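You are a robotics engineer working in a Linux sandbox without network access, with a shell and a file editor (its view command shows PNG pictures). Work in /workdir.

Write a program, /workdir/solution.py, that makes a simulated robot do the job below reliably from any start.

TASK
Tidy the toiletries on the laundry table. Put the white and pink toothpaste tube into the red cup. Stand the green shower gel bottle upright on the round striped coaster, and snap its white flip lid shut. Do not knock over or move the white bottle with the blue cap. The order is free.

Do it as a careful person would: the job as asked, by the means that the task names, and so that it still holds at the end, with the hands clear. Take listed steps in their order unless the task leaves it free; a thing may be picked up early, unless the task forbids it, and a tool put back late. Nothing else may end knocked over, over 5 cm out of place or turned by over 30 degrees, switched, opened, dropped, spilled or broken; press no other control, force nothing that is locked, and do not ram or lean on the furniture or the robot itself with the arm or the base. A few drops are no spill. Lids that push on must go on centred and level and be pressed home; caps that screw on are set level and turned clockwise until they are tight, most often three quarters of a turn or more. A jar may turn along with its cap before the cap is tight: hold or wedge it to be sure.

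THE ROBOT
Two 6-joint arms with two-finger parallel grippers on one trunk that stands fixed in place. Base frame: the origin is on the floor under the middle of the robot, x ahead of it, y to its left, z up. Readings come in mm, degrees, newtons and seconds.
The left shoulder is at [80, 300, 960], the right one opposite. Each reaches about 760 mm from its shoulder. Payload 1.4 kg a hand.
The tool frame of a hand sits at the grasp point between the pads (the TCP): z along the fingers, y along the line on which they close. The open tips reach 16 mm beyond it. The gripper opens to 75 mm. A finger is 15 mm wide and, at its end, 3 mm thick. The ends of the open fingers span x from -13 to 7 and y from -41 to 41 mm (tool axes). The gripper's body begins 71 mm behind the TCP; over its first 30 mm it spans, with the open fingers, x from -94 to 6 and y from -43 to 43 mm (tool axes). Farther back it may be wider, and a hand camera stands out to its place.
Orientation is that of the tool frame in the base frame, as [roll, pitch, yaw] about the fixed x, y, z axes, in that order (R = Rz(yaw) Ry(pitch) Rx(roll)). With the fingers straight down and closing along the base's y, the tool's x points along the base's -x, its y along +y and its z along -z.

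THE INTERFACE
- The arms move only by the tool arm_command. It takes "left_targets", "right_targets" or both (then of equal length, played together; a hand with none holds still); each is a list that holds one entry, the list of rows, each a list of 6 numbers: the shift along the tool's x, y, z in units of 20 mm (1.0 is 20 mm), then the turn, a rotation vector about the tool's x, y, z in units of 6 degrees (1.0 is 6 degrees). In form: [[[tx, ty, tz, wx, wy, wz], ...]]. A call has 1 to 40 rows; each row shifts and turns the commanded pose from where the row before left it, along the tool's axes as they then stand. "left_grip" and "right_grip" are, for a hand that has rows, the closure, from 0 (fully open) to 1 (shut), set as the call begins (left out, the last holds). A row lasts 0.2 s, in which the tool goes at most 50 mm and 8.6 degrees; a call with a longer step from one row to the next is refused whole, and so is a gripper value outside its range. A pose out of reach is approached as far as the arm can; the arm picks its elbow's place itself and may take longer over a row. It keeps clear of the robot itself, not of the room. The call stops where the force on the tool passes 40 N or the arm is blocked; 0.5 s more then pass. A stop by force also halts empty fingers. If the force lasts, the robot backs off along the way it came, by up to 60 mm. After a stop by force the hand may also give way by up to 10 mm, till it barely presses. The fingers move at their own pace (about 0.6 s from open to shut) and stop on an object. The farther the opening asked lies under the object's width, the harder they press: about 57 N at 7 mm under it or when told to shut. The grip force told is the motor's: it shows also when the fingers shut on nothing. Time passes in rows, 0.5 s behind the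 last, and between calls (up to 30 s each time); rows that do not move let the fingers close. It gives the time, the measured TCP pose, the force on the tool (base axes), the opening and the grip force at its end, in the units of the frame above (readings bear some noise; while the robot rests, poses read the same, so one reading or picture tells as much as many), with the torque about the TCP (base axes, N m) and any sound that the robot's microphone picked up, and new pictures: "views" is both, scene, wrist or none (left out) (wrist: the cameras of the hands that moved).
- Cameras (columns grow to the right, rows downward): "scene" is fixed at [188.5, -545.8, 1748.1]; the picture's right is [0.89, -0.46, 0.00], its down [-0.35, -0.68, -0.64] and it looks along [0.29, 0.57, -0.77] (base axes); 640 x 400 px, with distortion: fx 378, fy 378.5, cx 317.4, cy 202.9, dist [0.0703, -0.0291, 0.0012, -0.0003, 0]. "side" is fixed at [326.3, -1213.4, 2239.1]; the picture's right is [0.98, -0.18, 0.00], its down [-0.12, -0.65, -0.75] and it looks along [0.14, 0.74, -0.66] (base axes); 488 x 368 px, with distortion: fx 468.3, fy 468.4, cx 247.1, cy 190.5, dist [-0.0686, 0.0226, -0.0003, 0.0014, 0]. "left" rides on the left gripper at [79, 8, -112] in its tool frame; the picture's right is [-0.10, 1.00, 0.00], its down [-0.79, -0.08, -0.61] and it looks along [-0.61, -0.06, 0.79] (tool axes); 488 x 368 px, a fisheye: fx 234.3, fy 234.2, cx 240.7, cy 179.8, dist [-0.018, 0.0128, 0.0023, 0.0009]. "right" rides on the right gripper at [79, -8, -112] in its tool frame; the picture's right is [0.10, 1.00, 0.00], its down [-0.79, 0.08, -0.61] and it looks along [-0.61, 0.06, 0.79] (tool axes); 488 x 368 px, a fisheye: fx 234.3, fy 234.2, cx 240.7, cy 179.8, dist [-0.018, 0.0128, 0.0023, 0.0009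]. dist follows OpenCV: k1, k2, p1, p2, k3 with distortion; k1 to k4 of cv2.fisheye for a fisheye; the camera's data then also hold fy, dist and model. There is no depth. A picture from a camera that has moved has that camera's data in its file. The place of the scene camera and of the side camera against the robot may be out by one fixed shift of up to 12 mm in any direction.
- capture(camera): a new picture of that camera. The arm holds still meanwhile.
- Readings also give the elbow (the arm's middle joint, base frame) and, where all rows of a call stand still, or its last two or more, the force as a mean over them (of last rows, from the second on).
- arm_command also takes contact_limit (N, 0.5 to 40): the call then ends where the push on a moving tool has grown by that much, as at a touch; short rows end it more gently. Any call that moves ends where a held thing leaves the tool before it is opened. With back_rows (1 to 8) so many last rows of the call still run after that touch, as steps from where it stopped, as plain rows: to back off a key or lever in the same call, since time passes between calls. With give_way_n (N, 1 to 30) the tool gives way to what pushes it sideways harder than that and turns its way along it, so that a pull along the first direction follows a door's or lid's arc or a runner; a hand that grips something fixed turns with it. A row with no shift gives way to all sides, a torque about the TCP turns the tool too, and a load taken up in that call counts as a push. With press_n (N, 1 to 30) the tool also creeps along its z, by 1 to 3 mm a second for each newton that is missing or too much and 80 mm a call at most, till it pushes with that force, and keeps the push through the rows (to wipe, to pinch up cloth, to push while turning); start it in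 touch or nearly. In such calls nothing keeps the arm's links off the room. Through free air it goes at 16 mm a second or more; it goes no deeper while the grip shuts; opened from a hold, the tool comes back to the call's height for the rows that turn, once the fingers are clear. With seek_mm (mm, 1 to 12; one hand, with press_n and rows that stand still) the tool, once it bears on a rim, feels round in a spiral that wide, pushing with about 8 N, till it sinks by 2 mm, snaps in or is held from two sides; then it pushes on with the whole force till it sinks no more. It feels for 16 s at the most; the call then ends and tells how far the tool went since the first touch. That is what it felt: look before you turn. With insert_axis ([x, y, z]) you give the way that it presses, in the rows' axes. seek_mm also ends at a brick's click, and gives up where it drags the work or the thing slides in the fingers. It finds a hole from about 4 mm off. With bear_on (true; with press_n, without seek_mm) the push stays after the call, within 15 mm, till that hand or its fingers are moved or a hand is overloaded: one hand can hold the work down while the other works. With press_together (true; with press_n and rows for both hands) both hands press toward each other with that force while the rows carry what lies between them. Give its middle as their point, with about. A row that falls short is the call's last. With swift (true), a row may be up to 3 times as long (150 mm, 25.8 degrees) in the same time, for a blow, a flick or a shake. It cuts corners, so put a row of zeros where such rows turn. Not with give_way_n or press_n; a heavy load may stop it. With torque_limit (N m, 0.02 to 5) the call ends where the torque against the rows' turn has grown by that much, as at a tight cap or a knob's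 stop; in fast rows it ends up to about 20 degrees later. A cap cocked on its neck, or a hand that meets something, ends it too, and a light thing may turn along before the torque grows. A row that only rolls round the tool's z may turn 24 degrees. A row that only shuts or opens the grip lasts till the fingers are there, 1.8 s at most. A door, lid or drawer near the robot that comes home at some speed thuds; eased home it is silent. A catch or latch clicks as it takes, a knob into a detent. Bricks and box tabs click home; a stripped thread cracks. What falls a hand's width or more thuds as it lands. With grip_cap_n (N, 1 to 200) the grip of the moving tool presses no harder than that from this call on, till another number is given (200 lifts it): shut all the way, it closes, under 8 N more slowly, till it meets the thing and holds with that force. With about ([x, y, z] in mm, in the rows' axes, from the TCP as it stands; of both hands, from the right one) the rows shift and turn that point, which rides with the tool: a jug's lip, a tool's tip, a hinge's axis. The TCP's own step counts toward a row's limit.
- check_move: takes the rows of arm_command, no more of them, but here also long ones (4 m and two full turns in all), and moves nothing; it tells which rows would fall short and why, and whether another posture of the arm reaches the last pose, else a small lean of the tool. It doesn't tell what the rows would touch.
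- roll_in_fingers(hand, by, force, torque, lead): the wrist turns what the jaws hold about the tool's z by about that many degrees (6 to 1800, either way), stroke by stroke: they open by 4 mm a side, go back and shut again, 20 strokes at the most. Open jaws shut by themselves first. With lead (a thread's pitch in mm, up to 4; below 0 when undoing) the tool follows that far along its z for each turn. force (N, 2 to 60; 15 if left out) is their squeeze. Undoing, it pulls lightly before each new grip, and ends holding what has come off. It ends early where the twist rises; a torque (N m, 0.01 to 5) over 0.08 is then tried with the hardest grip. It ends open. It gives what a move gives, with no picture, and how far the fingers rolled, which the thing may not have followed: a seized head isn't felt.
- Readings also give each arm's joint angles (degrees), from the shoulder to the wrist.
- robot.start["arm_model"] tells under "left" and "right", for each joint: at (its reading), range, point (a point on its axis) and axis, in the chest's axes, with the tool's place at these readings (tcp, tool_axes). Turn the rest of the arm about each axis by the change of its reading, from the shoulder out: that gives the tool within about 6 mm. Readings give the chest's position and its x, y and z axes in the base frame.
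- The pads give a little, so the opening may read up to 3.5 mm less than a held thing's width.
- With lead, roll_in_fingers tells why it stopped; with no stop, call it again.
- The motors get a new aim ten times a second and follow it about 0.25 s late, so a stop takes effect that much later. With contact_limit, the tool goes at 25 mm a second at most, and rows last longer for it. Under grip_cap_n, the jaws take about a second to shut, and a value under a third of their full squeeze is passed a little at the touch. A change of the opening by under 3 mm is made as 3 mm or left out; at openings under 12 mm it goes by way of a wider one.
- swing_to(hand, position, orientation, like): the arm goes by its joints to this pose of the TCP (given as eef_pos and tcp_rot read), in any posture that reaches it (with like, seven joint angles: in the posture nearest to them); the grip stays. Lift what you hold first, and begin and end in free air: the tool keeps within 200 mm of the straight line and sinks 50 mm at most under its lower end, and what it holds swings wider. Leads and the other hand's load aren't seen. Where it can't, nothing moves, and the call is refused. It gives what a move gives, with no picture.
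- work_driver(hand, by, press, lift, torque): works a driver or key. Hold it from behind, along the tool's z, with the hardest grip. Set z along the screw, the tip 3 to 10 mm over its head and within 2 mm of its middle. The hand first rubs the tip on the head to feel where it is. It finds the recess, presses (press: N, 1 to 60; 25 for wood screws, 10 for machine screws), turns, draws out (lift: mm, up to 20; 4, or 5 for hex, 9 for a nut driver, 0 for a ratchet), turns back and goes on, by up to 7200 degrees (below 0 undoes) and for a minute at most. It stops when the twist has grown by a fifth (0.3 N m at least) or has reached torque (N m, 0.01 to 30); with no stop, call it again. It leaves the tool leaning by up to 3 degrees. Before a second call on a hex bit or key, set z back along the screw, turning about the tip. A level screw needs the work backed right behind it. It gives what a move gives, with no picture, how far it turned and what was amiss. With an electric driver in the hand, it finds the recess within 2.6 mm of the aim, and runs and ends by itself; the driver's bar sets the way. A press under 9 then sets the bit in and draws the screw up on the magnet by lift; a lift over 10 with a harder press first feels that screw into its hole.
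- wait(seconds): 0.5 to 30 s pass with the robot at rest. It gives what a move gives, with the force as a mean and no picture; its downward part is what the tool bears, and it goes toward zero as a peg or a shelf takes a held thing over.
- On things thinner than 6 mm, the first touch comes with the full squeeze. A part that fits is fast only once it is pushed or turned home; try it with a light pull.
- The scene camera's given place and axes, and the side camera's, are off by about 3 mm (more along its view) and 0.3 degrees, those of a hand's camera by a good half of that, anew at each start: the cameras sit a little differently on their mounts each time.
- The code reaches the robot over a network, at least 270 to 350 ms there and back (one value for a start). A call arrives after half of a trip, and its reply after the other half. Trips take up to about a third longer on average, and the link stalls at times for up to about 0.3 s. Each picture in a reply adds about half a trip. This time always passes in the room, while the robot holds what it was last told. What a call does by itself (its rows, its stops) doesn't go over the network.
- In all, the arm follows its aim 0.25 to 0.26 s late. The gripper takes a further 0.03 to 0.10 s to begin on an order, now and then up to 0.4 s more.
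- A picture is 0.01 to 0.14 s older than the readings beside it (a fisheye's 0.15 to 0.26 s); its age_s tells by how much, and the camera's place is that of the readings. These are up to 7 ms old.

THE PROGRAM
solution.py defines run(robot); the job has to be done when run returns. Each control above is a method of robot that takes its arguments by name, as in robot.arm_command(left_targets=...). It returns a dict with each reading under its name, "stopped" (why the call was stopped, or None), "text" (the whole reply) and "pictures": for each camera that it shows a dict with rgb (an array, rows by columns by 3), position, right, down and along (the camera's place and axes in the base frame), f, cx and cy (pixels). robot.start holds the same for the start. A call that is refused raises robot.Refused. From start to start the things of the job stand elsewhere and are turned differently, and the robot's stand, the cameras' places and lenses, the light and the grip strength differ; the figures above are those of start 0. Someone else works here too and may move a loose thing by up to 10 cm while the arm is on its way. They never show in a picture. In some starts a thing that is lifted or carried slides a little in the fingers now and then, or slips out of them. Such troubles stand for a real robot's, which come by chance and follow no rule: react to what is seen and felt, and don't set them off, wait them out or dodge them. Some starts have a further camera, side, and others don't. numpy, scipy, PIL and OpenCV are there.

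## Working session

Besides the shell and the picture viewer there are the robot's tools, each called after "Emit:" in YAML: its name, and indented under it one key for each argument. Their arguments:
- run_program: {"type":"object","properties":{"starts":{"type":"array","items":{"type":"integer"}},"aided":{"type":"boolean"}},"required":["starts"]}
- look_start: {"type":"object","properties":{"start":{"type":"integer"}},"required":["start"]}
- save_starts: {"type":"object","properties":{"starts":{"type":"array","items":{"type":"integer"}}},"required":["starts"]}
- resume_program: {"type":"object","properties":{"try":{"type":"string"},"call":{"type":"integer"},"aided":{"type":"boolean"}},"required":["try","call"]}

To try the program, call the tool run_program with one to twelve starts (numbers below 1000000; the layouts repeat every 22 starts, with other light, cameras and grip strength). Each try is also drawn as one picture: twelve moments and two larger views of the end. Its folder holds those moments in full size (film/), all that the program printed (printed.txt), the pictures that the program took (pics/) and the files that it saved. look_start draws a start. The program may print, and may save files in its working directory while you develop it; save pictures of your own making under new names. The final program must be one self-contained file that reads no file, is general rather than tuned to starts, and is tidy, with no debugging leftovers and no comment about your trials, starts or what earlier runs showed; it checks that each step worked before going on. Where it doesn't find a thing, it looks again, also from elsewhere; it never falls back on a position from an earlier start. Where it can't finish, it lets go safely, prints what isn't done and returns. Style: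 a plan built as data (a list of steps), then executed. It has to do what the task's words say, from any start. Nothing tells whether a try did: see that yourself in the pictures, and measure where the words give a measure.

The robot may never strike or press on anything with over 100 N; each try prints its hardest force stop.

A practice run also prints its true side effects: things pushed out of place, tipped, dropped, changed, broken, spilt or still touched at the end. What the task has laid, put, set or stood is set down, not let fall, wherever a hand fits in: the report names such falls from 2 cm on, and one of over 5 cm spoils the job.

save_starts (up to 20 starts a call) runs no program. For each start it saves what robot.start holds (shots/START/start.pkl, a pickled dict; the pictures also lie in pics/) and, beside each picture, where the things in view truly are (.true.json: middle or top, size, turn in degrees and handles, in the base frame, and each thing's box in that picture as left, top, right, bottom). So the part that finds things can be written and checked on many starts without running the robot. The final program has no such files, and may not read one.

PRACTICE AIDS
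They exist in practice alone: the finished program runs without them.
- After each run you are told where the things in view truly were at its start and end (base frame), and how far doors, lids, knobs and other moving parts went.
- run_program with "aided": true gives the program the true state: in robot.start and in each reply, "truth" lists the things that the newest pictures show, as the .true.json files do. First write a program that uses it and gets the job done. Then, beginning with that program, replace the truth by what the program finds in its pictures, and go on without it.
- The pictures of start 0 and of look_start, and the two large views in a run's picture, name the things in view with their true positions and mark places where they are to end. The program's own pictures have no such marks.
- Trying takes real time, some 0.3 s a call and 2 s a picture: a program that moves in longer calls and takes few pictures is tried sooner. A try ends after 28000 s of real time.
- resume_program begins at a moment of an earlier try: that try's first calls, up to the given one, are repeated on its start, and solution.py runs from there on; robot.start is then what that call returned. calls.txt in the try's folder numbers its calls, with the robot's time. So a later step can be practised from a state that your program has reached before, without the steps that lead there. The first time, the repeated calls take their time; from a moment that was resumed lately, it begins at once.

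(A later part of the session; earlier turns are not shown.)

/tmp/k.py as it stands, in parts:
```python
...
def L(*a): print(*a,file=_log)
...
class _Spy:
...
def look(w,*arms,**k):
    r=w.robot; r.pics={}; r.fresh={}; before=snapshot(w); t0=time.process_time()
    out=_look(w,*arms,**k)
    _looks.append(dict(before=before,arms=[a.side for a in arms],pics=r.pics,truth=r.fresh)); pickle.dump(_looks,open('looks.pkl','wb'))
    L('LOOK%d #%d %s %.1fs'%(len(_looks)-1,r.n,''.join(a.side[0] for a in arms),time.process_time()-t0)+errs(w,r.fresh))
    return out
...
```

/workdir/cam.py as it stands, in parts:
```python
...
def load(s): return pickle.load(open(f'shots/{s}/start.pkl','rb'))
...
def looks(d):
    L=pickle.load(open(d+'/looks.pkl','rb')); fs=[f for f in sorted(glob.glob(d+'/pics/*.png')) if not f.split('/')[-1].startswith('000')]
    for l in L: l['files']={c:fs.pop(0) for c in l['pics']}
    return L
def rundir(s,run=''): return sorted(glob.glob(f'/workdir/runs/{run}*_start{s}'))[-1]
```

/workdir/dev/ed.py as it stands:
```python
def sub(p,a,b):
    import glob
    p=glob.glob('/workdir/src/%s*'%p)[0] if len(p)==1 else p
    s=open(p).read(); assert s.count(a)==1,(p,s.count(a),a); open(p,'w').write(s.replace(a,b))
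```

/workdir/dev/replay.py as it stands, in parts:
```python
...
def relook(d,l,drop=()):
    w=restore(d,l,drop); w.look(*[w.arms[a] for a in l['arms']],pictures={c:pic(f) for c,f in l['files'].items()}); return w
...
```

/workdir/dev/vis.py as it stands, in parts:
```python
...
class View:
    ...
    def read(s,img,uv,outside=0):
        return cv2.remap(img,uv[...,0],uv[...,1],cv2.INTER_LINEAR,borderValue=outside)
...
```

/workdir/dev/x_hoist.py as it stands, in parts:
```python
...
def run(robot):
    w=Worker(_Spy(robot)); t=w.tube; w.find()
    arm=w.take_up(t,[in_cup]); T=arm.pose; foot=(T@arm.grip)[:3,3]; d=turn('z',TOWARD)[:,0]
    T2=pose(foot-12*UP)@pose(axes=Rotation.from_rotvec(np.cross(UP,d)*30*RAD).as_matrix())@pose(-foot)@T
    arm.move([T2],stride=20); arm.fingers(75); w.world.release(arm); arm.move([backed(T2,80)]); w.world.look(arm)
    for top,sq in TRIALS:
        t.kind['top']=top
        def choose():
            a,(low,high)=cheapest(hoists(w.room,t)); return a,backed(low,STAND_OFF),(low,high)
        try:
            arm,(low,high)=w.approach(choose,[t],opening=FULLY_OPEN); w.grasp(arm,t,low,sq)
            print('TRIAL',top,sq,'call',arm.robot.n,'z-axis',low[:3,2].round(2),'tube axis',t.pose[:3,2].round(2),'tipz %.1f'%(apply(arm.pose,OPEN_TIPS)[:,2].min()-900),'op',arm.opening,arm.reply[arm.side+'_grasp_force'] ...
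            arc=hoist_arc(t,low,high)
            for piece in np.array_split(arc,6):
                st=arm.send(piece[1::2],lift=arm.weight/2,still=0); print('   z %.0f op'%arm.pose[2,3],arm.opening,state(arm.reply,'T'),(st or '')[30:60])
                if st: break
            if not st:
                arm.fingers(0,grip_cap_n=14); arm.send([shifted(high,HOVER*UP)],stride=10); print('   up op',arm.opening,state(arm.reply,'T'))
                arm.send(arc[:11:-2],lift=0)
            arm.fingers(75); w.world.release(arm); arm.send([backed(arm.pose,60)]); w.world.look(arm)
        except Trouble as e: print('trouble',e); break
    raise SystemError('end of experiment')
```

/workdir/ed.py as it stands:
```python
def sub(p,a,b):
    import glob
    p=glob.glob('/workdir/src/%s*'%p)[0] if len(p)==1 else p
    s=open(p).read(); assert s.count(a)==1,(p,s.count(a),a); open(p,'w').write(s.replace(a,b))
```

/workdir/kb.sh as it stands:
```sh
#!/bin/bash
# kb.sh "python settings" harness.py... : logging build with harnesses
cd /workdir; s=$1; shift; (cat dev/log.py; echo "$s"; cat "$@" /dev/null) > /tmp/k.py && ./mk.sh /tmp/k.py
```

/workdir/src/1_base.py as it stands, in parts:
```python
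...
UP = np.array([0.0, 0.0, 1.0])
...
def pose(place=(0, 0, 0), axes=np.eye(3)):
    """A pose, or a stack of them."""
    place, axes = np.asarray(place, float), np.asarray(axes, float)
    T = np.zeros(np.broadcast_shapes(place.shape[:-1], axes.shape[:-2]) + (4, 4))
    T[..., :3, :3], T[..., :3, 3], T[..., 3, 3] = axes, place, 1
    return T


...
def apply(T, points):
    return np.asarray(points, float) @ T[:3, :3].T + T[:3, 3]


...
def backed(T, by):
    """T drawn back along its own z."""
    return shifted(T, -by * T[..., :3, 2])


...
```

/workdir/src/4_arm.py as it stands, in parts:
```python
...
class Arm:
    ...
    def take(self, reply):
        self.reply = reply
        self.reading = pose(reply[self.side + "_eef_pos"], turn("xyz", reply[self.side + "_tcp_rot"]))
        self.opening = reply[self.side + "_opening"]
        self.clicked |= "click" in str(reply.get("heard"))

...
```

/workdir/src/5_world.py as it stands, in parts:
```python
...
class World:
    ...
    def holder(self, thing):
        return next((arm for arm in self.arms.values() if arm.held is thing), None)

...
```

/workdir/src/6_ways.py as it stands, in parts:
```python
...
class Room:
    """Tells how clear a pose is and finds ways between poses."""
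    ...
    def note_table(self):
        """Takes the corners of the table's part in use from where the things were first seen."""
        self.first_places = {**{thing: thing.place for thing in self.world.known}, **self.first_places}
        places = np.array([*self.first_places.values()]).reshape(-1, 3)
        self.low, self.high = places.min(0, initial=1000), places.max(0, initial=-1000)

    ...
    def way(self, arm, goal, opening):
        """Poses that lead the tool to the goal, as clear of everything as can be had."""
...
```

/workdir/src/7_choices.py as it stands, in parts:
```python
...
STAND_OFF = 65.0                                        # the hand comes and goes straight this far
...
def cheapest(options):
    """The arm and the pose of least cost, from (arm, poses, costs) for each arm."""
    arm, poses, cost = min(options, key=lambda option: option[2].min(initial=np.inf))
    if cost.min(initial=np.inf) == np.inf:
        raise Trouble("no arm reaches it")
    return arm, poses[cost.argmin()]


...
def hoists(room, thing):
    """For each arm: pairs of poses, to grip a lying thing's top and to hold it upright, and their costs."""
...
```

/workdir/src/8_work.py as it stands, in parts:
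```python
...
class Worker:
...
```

```bash
cd /workdir && export OPENBLAS_NUM_THREADS=1 && python3 - <<'E'
from ed import sub
sub('6','''        left, right = max(420, self.high[1] + 130), min(-385, self.low[1] - 115)
''','''        ends = [apply(thing.pose, z * UP)[1] for thing in self.world.known for z in (0, 160)
                if not self.world.holder(thing)]
        left = max(420, self.high[1] + 130, max(ends, default=0) + 90)
        right = min(-385, self.low[1] - 115, min(ends, default=0) - 90)
''')
E
cat > dev/resume.py <<'E'

# ---- development: carry on from the snapshot before look LOOK of run RUN (resume at the call before its first capture)
def resumed(robot):
    import json
    from PIL import Image
    L0=pickle.load(open('/workdir/runs/%s/looks.pkl'%RUN,'rb')); b=L0[LOOK]['before']
    class R:
        start=pickle.load(open('/workdir/shots/%s/start.pkl'%RUN.split('start')[1],'rb'))
        def __getattr__(s,n): return getattr(robot,n)
    w=Worker(_Spy(R())); W=w.world; W.doubt=b['doubt'].copy()
    for c in W.cameras: c.pose=b['cams'][c.name].copy()
    for n,t in W.things.items(): vars(t).update(copy.deepcopy(L0[2]['before']['things'][n]))
    w.room.note_table()
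    for n,t in W.things.items(): vars(t).update(copy.deepcopy(b['things'][n]))
    for n,a in W.arms.items(): a.take(robot.start); vars(a).update(copy.deepcopy(b['arms'][n])); a.held=a.held and W.things[a.held]
    W.look(*[W.arms[a] for a in L0[LOOK]['arms']])
    return w
E
python3 - <<'E'
s=open('dev/x_hoist.py').read()
a=s.index('    w=Worker'); b=s.index('    for top,sq')
open('dev/x_hoist.py','w').write(s[:a]+'    w=resumed(robot); t=w.tube\n'+s[b:])
E
cat runs/025_start21/log.txt | tail -3 | cut -c1-170; tail -5 runs/025_start21/calls.txt
cat > /tmp/a.py <<'E'
import sys; sys.path[:0]=['/workdir','/workdir/dev']
from replay import *
d=rundir(21); L=looks(d); w=relook(d,L[-1]); print(len(L)); room=Room(w); t=w.things['tube']
for top in (100,88):
    t.kind['top']=top; a,(lo,hi)=cheapest(hoists(room,t)); print(a.side,lo[:3,3],lo[:3,2],hi[:3,3],hi[:3,2],t.pose[:3,2]); print(len(room.way(a,backed(lo,STAND_OFF),75)))
E
python3 /tmp/a.py; ./kb.sh "RUN='025_start21'; LOOK=-1; TRIALS=[(100,14),(100,6),(88,10)]" dev/resume.py dev/x_hoist.py
```

```text
LOOK4 #30 r 5.6s | cup 2 2 -0 | cle 2 3 -0 | bot 2 2 -1 l0/0 | coa 2 3 0 | tub 2 1 2 l97/96 | lid 70/70.0
   r#31 t60 travel n6 [ 399 -336  961] e [-1.  1. -2.] 0.3 lift 0 Fz -3.3 op 75.0 0.1  
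LOOK5 #34 r 1.0s | cup 2 2 -0 | cle 2 3 -0 | bot 2 2 -1 l0/0 | coa 2 3 0 | tub 2 1 1 l97/96 | lid 70/70.0
30 50.4 s capture
31 59.8 s arm_command
32 60.1 s capture
33 60.6 s capture
34 61.1 s capture
6
right [ 450.5 -368.7  918.4] [ 0.3  0.  -0.9] [ 552.6 -365.2 1000. ] [ 0.9  0.  -0.5] [-1.  -0.  -0.1]
1
right [ 462.9 -368.3  918.4] [ 0.3  0.  -0.9] [ 552.6 -365.2  988. ] [ 0.5  0.  -0.9] [-1.  -0.  -0.1]
1
```

```bash
cd /workdir && wc -l src/* && ls
```

```text
  119 src/1_base.py
  186 src/2_things.py
  173 src/3_view.py
  217 src/4_arm.py
  244 src/5_world.py
  119 src/6_ways.py
  210 src/7_choices.py
  261 src/8_work.py
   36 src/9_plan.py
 1565 total
cam.py
dev
ed.py
ev.sh
kb.sh
last.sh
lg.sh
mk.sh
pics
runs
sh.sh
shots
solution.py
src
src_v1
src_v2
start0
t1.sh
tab.py
viz
```

```bash
cd /workdir && cat dev/x_hoist.py && cat dev/resume.py && cat kb.sh mk.sh
```

```text
# ---- development: hoist trials on the tube
def run(robot):
    w=resumed(robot); t=w.tube
    for top,sq in TRIALS:
        t.kind['top']=top
        def choose():
            a,(low,high)=cheapest(hoists(w.room,t)); return a,backed(low,STAND_OFF),(low,high)
        try:
            arm,(low,high)=w.approach(choose,[t],opening=FULLY_OPEN); w.grasp(arm,t,low,sq)
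            print('TRIAL',top,sq,'call',arm.robot.n,'z-axis',low[:3,2].round(2),'tube axis',t.pose[:3,2].round(2),'tipz %.1f'%(apply(arm.pose,OPEN_TIPS)[:,2].min()-900),'op',arm.opening,arm.reply[arm.side+'_grasp_force'],state(arm.reply,'T'))
            arc=hoist_arc(t,low,high)
            for piece in np.array_split(arc,6):
                st=arm.send(piece[1::2],lift=arm.weight/2,still=0); print('   z %.0f op'%arm.pose[2,3],arm.opening,state(arm.reply,'T'),(st or '')[30:60])
                if st: break
            if not st:
                arm.fingers(0,grip_cap_n=14); arm.send([shifted(high,HOVER*UP)],stride=10); print('   up op',arm.opening,state(arm.reply,'T'))
                arm.send(arc[:11:-2],lift=0)
            arm.fingers(75); w.world.release(arm); arm.send([backed(arm.pose,60)]); w.world.look(arm)
        except Trouble as e: print('trouble',e); break
    raise SystemError('end of experiment')

# ---- development: carry on from the snapshot before look LOOK of run RUN (resume at the call before its first capture)
def resumed(robot):
    import json
    from PIL import Image
    L0=pickle.load(open('/workdir/runs/%s/looks.pkl'%RUN,'rb')); b=L0[LOOK]['before']
    class R:
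        start=pickle.load(open('/workdir/shots/%s/start.pkl'%RUN.split('start')[1],'rb'))
        def __getattr__(s,n): return getattr(robot,n)
    w=Worker(_Spy(R())); W=w.world; W.doubt=b['doubt'].copy()
    for c in W.cameras: c.pose=b['cams'][c.name].copy()
    for n,t in W.things.items(): vars(t).update(copy.deepcopy(L0[2]['before']['things'][n]))
    w.room.note_table()
    for n,t in W.things.items(): vars(t).update(copy.deepcopy(b['things'][n]))
    for n,a in W.arms.items(): a.take(robot.start); vars(a).update(copy.deepcopy(b['arms'][n])); a.held=a.held and W.things[a.held]
    W.look(*[W.arms[a] for a in L0[LOOK]['arms']])
    return w
#!/bin/bash
# kb.sh "python settings" harness.py... : logging build with harnesses
cd /workdir; s=$1; shift; (cat dev/log.py; echo "$s"; cat "$@" /dev/null) > /tmp/k.py && ./mk.sh /tmp/k.py
#!/bin/bash
# mk.sh            -> final program;   mk.sh dev/x.py -> library + experiment
cd /workdir
if [ -z "$1" ]; then cat src/[1-9]*.py > solution.py; else cat src/[1-9]*.py dev/xlib.py "$1" > solution.py; fi
python3 -c "
s=open('solution.py').read().rstrip()+'\n'; open('solution.py','w').write(s); compile(s,'solution.py','exec')"
```

Emit:
resume_program:
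  try: "025_start21"
  call: 31
  aided: true

```text
start 21: the program crashed; ended at 173 s after 69 calls; force stops 0; side effects: none; picture: runs/026_start21/film.png
truly, at the start (base frame, mm): toothpaste tube middle [557.0, -318.0, 982.0], turned 168.0 degrees; glazed cup middle [579.0, -71.0, 945.0], turned -59.0 degrees; shower gel bottle middle [373.0, 245.0, 988.0], turned -155.0 degrees; beaded coaster middle [583.0, 338.0, 904.0], turned 90.0 degrees; shower gel bottle flip lid middle [380.0, 230.0, 1097.0], turned to 70.0 degrees (shut 0.0, open 150.0); cream cleaner middle [899.0, 53.0, 1003.0], turned 159.0 degrees; laundry table right drawer middle [516.0, -423.0, 798.0], slid to 0.0 (shut 0.0, open 270.0); laundry table left drawer middle [516.0, 82.0, 798.0], slid to 0.0 (shut 0.0, open 270.0)
truly, at the end (base frame, mm): toothpaste tube middle [601.0, -366.0, 911.0], turned 86.0 degrees; glazed cup middle [579.0, -71.0, 945.0], turned -59.0 degrees; shower gel bottle middle [373.0, 245.0, 988.0], turned -155.0 degrees; beaded coaster middle [583.0, 338.0, 904.0], turned 90.0 degrees; shower gel bottle flip lid middle [380.0, 230.0, 1097.0], turned to 70.0 degrees (shut 0.0, open 150.0); cream cleaner middle [899.0, 53.0, 1003.0], turned 159.0 degrees; laundry table right drawer middle [516.0, -423.0, 798.0], slid to 0.0 (shut 0.0, open 270.0); iron heat dial middle [750.0, -565.0, 979.0], turned to 0.0 degrees (shut 0.0, open 270.0); fuse box main breaker middle [314.0, 400.0, 1381.0], turned to 28.0 degrees (shut -28.0, open 28.0); iron middle [750.0, -550.0, 976.0], turned -90.0 degrees; fuse box cover middle [430.0, 384.0, 1357.0], turned to -0.0 degrees (shut 0.0, open 100.0)
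truly, parts that move: shower gel bottle flip lid turns from 0 (shut) to 150 (open) degrees: 70 at the start, 70 to 70 on the way, 70 at the end; laundry table right drawer slides from 0 (shut) to 270 (open) mm: 0 at the start, 0 to 0 on the way, 0 at the end; laundry table left drawer slides from 0 (shut) to 270 (open) mm: 0 at the start, 0 to 0 on the way, 0 at the end; fuse box main breaker turns from -28 (shut) to 28 (open) degrees: 28 at the start, 28 to 28 on the way, 28 at the end; fuse box cover turns from 0 (shut) to 100 (open) degrees: -0 at the start, -0 to -0 on the way, -0 at the end; iron heat dial turns from 0 (shut) to 270 (open) degrees: 0 at the start, 0 to 0 on the way, 0 at the end; spray bottle trigger turns from 0 (shut) to 20 (open) degrees: -0 at the start, -0 to -0 on the way, -0 at the end; buttons drawer slides from 0 (shut) to 122 (open) mm: 0 at the start, 0 to 0 on the way, 0 at the end
TRIAL 100 14 call 12 z-axis [ 0.2  0.  -1. ] tube axis [-1.  -0.  -0.1] tipz 0.5 op 47.4 13.2  T[469, -368, 911] y91 tilt 96 lid 70.0
   z 932 op 47.4  T[473, -366, 922] y91 tilt 87 lid 70.0 
   z 952 op 47.4  T[485, -366, 937] y91 tilt 76 lid 70.0 
   z 972 op 47.7  T[501, -366, 951] y91 tilt 65 lid 70.0 
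   z 984 op 47.4  T[522, -367, 960] y90 tilt 57 lid 70.0 
   z 994 op 47.4  T[545, -365, 967] y90 tilt 49 lid 70.0 
   z 995 op 47.0  T[565, -364, 967] y90 tilt 49 lid 70.0 
   up op 30.1  T[530, -366, 911] y87 tilt 96 lid 70.0
TRIAL 100 6 call 35 z-axis [ 0.3 -0.  -0.9] tube axis [-1.   0.1 -0.1] tipz 0.3 op 47.8 6.6  T[531, -364, 911] y85 tilt 96 lid 70.0
   z 932 op 47.8  T[536, -363, 920] y86 tilt 88 lid 70.0 
   z 953 op 47.8  T[549, -363, 936] y87 tilt 76 lid 70.0 
   z 973 op 47.8  T[567, -362, 951] y88 tilt 65 lid 70.0 
   z 991 op 30.6  T[576, -365, 911] y88 tilt 96 lid 70.0  the held thing left the tool;
TRIAL 88 10 call 53 z-axis [ 0.5 -0.  -0.9] tube axis [-1.   0.  -0.1] tipz 1.1 op 45.8 11.5  T[576, -363, 911] y86 tilt 96 lid 70.0
   z 925 op 45.8  T[578, -361, 916] y86 tilt 92 lid 70.0 
   z 944 op 45.8  T[589, -360, 932] y87 tilt 80 lid 70.0 
   z 958 op 45.8  T[604, -361, 944] y88 tilt 71 lid 70.0 
   z 980 op 45.6  T[623, -361, 962] y90 tilt 55 lid 70.0 
   z 983 op 45.4  T[643, -362, 965] y90 tilt 56 lid 70.0 
   z 985 op 45.4  T[663, -362, 968] y90 tilt 60 lid 70.0 
   up op 45.4  T[666, -363, 991] y90 tilt 60 lid 70.0
Traceback (most recent call last):
  File "solution.py", line 1683, in run
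    raise SystemError('end of experiment')
SystemError: end of experiment
```

```bash
cd /workdir && cat src/1_base.py src/2_things.py
```

```text
"""Tidy the toiletries: shut the gel bottle's lid, stand it on the coaster, put the tube in the cup.

The things are found by fitting their known shapes to the edges in all pictures at once; the
same fit tells how far the cameras and the arms' joints are off. Units: mm, degrees, newtons.
A pose is a 4 x 4 matrix in the base frame.
"""
import itertools
from collections import Counter, namedtuple
from contextlib import suppress

import cv2
import numpy as np
from scipy.sparse.csgraph import dijkstra
from scipy.spatial.distance import cdist
from scipy.spatial.transform import Rotation

TABLE = 900.0                                   # height of the table top
UP = np.array([0.0, 0.0, 1.0])
RAD = np.pi / 180


class Trouble(Exception):
    """An attempt at a step didn't work; the step may be tried anew."""


# ---------------------------------------------------------------- geometry

def unit(v):
    return v / (np.linalg.norm(v, axis=-1, keepdims=True) + 1e-12)


def ramp(v, zero, one):
    return np.clip((v - zero) / (one - zero), 0, 1)


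def turn(axes, degrees):
    return Rotation.from_euler(axes, degrees, degrees=True).as_matrix()


def pose(place=(0, 0, 0), axes=np.eye(3)):
    """A pose, or a stack of them."""
    place, axes = np.asarray(place, float), np.asarray(axes, float)
    T = np.zeros(np.broadcast_shapes(place.shape[:-1], axes.shape[:-2]) + (4, 4))
    T[..., :3, :3], T[..., :3, 3], T[..., 3, 3] = axes, place, 1
    return T


def inverse(T):
    back = np.swapaxes(T[..., :3, :3], -1, -2)
    return pose(-(back @ T[..., :3, 3:])[..., 0], back)


def apply(T, points):
    return np.asarray(points, float) @ T[:3, :3].T + T[:3, 3]


def placed(poses, points):
    """The same points in each of a stack of poses."""
    return points @ np.swapaxes(poses[..., :3, :3], -1, -2) + poses[..., None, :3, 3]


def shifted(T, by):
    return pose(T[..., :3, 3] + by, T[..., :3, :3])


def backed(T, by):
    """T drawn back along its own z."""
    return shifted(T, -by * T[..., :3, 2])


def nudged(T, step):
    """T shifted by step[:3] and turned about its own origin by step[3:] (radians)."""
    return pose(T[..., :3, 3] + step[:3], Rotation.from_rotvec(step[3:]).as_matrix() @ T[..., :3, :3])


def difference(T, origin):
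    """The step that nudges origin into T."""
    return np.r_[T[:3, 3] - origin[:3, 3],
                 Rotation.from_matrix(T[:3, :3] @ origin[:3, :3].T).as_rotvec()]


def effort(poses, others):
    """A length that stands for the shift and the turn between poses."""
    cosine = ((poses[..., :3, :3] * others[..., :3, :3]).sum((-1, -2)) - 1) / 2
    return np.hypot(np.linalg.norm(poses[..., :3, 3] - others[..., :3, 3], axis=-1),
                    150 * np.arccos(np.clip(cosine, -1, 1)))


def between(start, end, stride, swing, least=1):
    """Evenly spaced poses after start, up to and with end."""
    step = difference(end, start)
    count = int(max(np.linalg.norm(step[:3]) / stride, np.linalg.norm(step[3:]) / RAD / swing)) + least
    part = np.arange(1, count + 1)[:, None] / count
    return pose(start[:3, 3] + part * step[:3],
                Rotation.from_rotvec(part * step[3:]).as_matrix() @ start[:3, :3])


def pointing(heading, dip):
    """Tool axes: fingers toward the heading, dipped below level, closing sideways."""
    a, d = np.broadcast_arrays(np.radians(heading), np.radians(dip))
    z = np.stack([np.cos(a) * np.cos(d), np.sin(a) * np.cos(d), -np.sin(d)], -1)
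    y = np.stack([-np.sin(a), np.cos(a), 0 * a], -1)
    return np.stack([np.cross(y, z), y, z], -1)


def grid(*ranges):
    """All combinations of these values, as one flat array for each."""
    return [values.ravel() for values in np.meshgrid(*ranges, indexing="ij")]


def bearing(v):
    return np.degrees(np.arctan2(v[..., 1], v[..., 0]))


def spread(*sigmas):
    """Variances from three lengths and three angles."""
    return (np.array(sigmas, float) * [1, 1, 1, RAD, RAD, RAD]) ** 2


# ---------------------------------------------------------------- the things

WHITE, GREEN, RED, GLAZE, PINK, BLUE, DARK, MOTLEY, STRIPED = range(9)


class Shape:
    """A body lofted through rings (height, half width, half depth), with painted patches.

    A patch is (colour, from height, to height, from angle, to angle). MOTLEY and STRIPED faces
    show no edge that can be relied on.
    """

    def __init__(self, rings, colour, patches=(), power=2.0):
        self.rings, self.power = np.array(rings, float), power
        self.low, self.high, self.radius = rings[0][0], rings[-1][0], self.rings[:, 1:].max()
        marks = np.unique(np.r_[self.rings[:, 0], [z for p in patches for z in p[1:3]]])
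        levels = [np.linspace(a, b, int((b - a) / 5) + 1, endpoint=False)
                  for a, b in zip(marks, marks[1:])]
        levels = np.concatenate([[self.low], *levels, [self.high, self.high]])
        angles = np.unique(np.r_[np.arange(0, 360, 7.5), [a % 360 for p in patches for a in p[3:]]])
        wide, deep = self.half(levels)
        wide[[0, -1]] = deep[[0, -1]] = 0
        c, s = np.cos(angles * RAD), np.sin(angles * RAD)
        r = (abs(c) ** power + abs(s) ** power) ** (-1 / power)
        here = np.stack([np.outer(wide, r * c), np.outer(deep, r * s), np.outer(levels, 1 + 0 * r)], -1)
        onward = np.roll(here, -1, 1)

        area = np.cross(onward[1:] - here[:-1], here[1:] - onward[:-1]).reshape(-1, 3) / 2
        self.area, self.normal = np.linalg.norm(area, axis=1), unit(area)
        self.centre = ((here[1:] + here[:-1] + onward[1:] + onward[:-1]) / 4).reshape(-1, 3)
        self.colour = np.full(len(area), colour)
        around = np.tile(angles + np.diff(np.r_[angles, 360]) / 2, len(levels) - 1)
        for paint, z0, z1, a0, a1 in patches:
            within = (z0 <= self.centre[:, 2]) & (self.centre[:, 2] <= z1)
            self.colour[within & ((around - a0) % 360 < a1 - a0)] = paint

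        faces = np.arange(len(area)).reshape(len(levels) - 1, -1)
        self.sides = (np.r_[faces[1:-1].ravel(), faces[:-1].ravel()],
                      np.r_[np.roll(faces, 1, 1)[1:-1].ravel(), faces[1:].ravel()])
        tails = np.concatenate([here[1:-2], here[1:-1]]).reshape(-1, 3)
        heads = np.concatenate([here[2:-1], onward[1:-1]]).reshape(-1, 3)
        self.middle, self.edge = (tails + heads) / 2, heads - tails
        self.skin = here[np.linspace(1, len(levels) - 2, len(levels) // 5 + 2).astype(int), ::6].reshape(-1, 3)

    def half(self, z):
        return (np.interp(z, self.rings[:, 0], self.rings[:, 1]),
                np.interp(z, self.rings[:, 0], self.rings[:, 2]))

    def outline(self, eye):
        """The edges that show from the eye: points, outward normals, inner colours, lengths."""
        ray = unit(eye - self.middle)
        n1, n2 = (self.normal[side] for side in self.sides)
        c1, c2 = (self.colour[side] for side in self.sides)
        d1, d2 = (n1 * ray).sum(1), (n2 * ray).sum(1)
        rim = (d1 > 0) != (d2 > 0)
        border = (np.minimum(d1, d2) > 0.3) & ((c1 == WHITE) != (c2 == WHITE))
        first = np.where(rim, d1 > 0, c1 != WHITE)
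        colour = np.where(first, c1, c2)
        k = np.flatnonzero((rim | border) & (colour < MOTLEY))
        across = np.cross(self.edge[k], ray[k])
        onward = self.centre[self.sides[1][k]] - self.centre[self.sides[0][k]]
        sign = np.sign((across * onward).sum(1)) * np.where(first[k], 1, -1)
        out = np.where(rim[k, None], abs(d2[k, None]) * n1[k] + abs(d1[k, None]) * n2[k],
                       across * sign[:, None])
        return self.middle[k], unit(out), colour[k], np.linalg.norm(across, axis=1)

    def hides(self, eye, points):
        """Which of the points lie behind or in this body, seen from the eye."""
        ray = eye - points + 1e-6
        flat = (ray[:, :2] ** 2).sum(1)
        nearest, half = -(points[:, :2] * ray[:, :2]).sum(1) / flat, self.radius / np.sqrt(flat)
        ends = np.sort((np.array([[self.low], [self.high]]) - points[:, 2]) / ray[:, 2], axis=0)
        enter = np.maximum(np.maximum(nearest - half, ends[0]), 0)
        leave = np.minimum(np.minimum(nearest + half, ends[1]), 1)
        hidden = leave > enter
        along = np.linspace(enter[hidden], leave[hidden], 15, axis=1)
        p = points[hidden, None] + along[..., None] * ray[hidden, None]
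        wide, deep = self.half(p[..., 2])
        hidden[hidden] = ((abs(p[..., 0]) / (wide + 0.5)) ** self.power
                          + (abs(p[..., 1]) / np.maximum(deep + 0.5, 3)) ** self.power < 1).any(1)
        return hidden

    def distance(self, points):
        x, y, z = np.moveaxis(points, -1, 0)
        wide, deep = self.half(z)
        side = np.hypot(np.maximum(abs(x) - wide + deep, 0), y) - deep
        end = np.maximum(self.low - z, z - self.high)
        return np.where((side > 0) & (end > 0), np.hypot(side, end), np.maximum(side, end))


SHAPES = {
    "gel": Shape([(0, 29.5, 17.5), (4, 33, 19.8), (21, 33.2, 21), (35, 33.4, 21.3), (50, 32.2, 20.7),
                  (65, 29.8, 19.2), (80, 31.2, 20.2), (95, 33.2, 20.5), (110, 33.5, 20.3),
                  (122, 32.6, 19.8), (131, 28.3, 17.2), (140, 23.7, 16.4), (148, 19.2, 16.4),
                  (155, 15.8, 15.6), (163, 14.4, 14)],
                 GREEN, [(WHITE, 21, 95, 35, 145), (WHITE, 17, 105.5, 212, 328)], power=2.6),
    "collar": Shape([(161, 19.3, 19.3), (174.8, 19.3, 19.3)], WHITE),
    "lid": Shape([(175, 19, 19), (184.4, 19, 19)], WHITE),
    "tube": Shape([(0, 17.2, 17.2), (22, 17, 17), (38, 17.8, 17.8), (55, 18.6, 17.5), (70, 19.7, 16),
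                   (85, 21.6, 13.3), (100, 23.3, 9.9), (120, 25.6, 4.5), (140, 27.4, 1.2),
                   (165, 27.9, 0.9)],
                  WHITE, [(PINK, 22, 38, 0, 360), (PINK, 160.7, 165, 0, 360),
                          (PINK, 38, 63, 196, 344), (MOTLEY, 63, 82, 196, 344),
                          (PINK, 38, 63, 78, 101), (MOTLEY, 63, 82, 78, 101)]),
    "cup": Shape([(0, 29, 29), (12, 32.8, 32.8), (25, 38.2, 38.2), (40, 39.4, 39.4),
                  (60, 39.8, 39.8), (89.5, 42.3, 42.3)], GLAZE, [(RED, 84, 89.5, 0, 360)]),
    "coaster": Shape([(0, 57.2, 57.2), (7.9, 57.2, 57.2), (8, 44, 44), (8.1, 26, 26)],
                     DARK, [(STRIPED, 8, 8.1, 0, 360)]),
    "cleaner": Shape([(0, 38, 38), (150, 38, 38), (180, 20, 20), (193, 17, 17)], MOTLEY),
    "cap": Shape([(191.7, 19.4, 19.4), (213.6, 19.4, 19.4)], BLUE),
}
COASTER_TOP, CUP_RIM = 8.0, 89.5
HINGE = np.array([0, 19.5, 177.0])              # of the flip lid; its axis is the bottle's x


def circle(radius, height, colour, weight, count=8):
    return [(radius * np.cos(a), radius * np.sin(a), height, colour, weight / count)
            for a in np.arange(count) * 2 * np.pi / count]


# For each thing: its parts; clues (x, y, z, colour, weight) for finding it in a picture; the
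# turns to try when it stands; and, if it can fall over, its roll, height and slope as it lies.
KINDS = {
    "cup": dict(parts=["cup"], turns=[0],
                clues=circle(22, 25, RED, 0.5, 4) + circle(30, 75, RED, 0.5, 4)
                + circle(75, 45, RED, -1)),
    "cleaner": dict(parts=["cleaner", "cap"], turns=[0],
                    clues=circle(8, 203, BLUE, 0.8, 4) + circle(50, 203, BLUE, -0.8, 4)
                    + [(0, 0, 150, WHITE, 0.2)]),
    "bottle": dict(parts=["gel", "collar", "lid"], turns=range(0, 360, 45), lying=[(0, 21, 0), (90, 33, 0)],
                   weight=2.6, middle=75, top=170, squeeze=45, light_squeeze=7,
                   clues=[(0, 0, z, GREEN, 0.25) for z in (2, 114, 130, 145)]
                   + [(0, 0, z, GREEN, -0.5) for z in (-45, 200)]),
    "coaster": dict(parts=["coaster"], turns=[0],
                    clues=circle(15, 8, STRIPED, 0.3, 4) + circle(38, 8, STRIPED, 0.7, 12)
                    + circle(80, 0, STRIPED, -1, 12)),
    "tube": dict(parts=["tube"], turns=range(0, 360, 45), lying=[(0, 19, 6)],
                 weight=1.3, middle=55, top=100, squeeze=14, light_squeeze=3,
                 clues=circle(15, 30, PINK, 1.0, 6) + [(0, 0, 163, PINK, 0.5)]
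                 + [(0, 0, z, WHITE, 0.1) for z in (105, 135)]
                 + [(0, 0, z, PINK, -0.4) for z in (-30, 110, 195)]
                 + circle(38, 30, PINK, -1.6)),
}


class Thing:
    def __init__(self, name):
        self.name, self.kind = name, KINDS[name]
        self.pose = None                        # of the middle of its foot, z along its axis
        self.lid = None                         # the lid's angle, once it has been seen
        self.seen = 0                           # the last look's verdict on that pose

    @property
    def place(self):
        return self.pose[:3, 3]

    @property
    def lean(self):
        return np.degrees(np.arccos(np.clip(self.pose[2, 2], -1, 1)))

    @property
    def lies(self):
        return self.lean > 40

    def parts(self):
        for part in self.kind["parts"]:
            if part != "lid":
                yield SHAPES[part], self.pose
            elif self.lid is not None:
                yield SHAPES[part], self.pose @ pose(HINGE, turn("x", -self.lid)) @ pose(-HINGE)

    def skin(self):
        """Points spread over its surface, in its own frame."""
        return np.concatenate([apply(inverse(self.pose) @ T, shape.skin) for shape, T in self.parts()])

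    def distance(self, points):
        return np.min([shape.distance(apply(inverse(T), points)) for shape, T in self.parts()], 0)

    def postures(self):
        """The ways in which it can rest on the table, at x = y = 0, in groups that look alike."""
        yield [pose(TABLE * UP, turn("z", yaw)) for yaw in self.kind["turns"]]
        for (roll, height, slope), yaw in itertools.product(self.kind.get("lying", ()), range(0, 360, 20)):
            yield [pose((TABLE + height) * UP, turn("zxz", [roll + flip, 90 + slope, yaw]))
                   for flip in (0, 180)]
```

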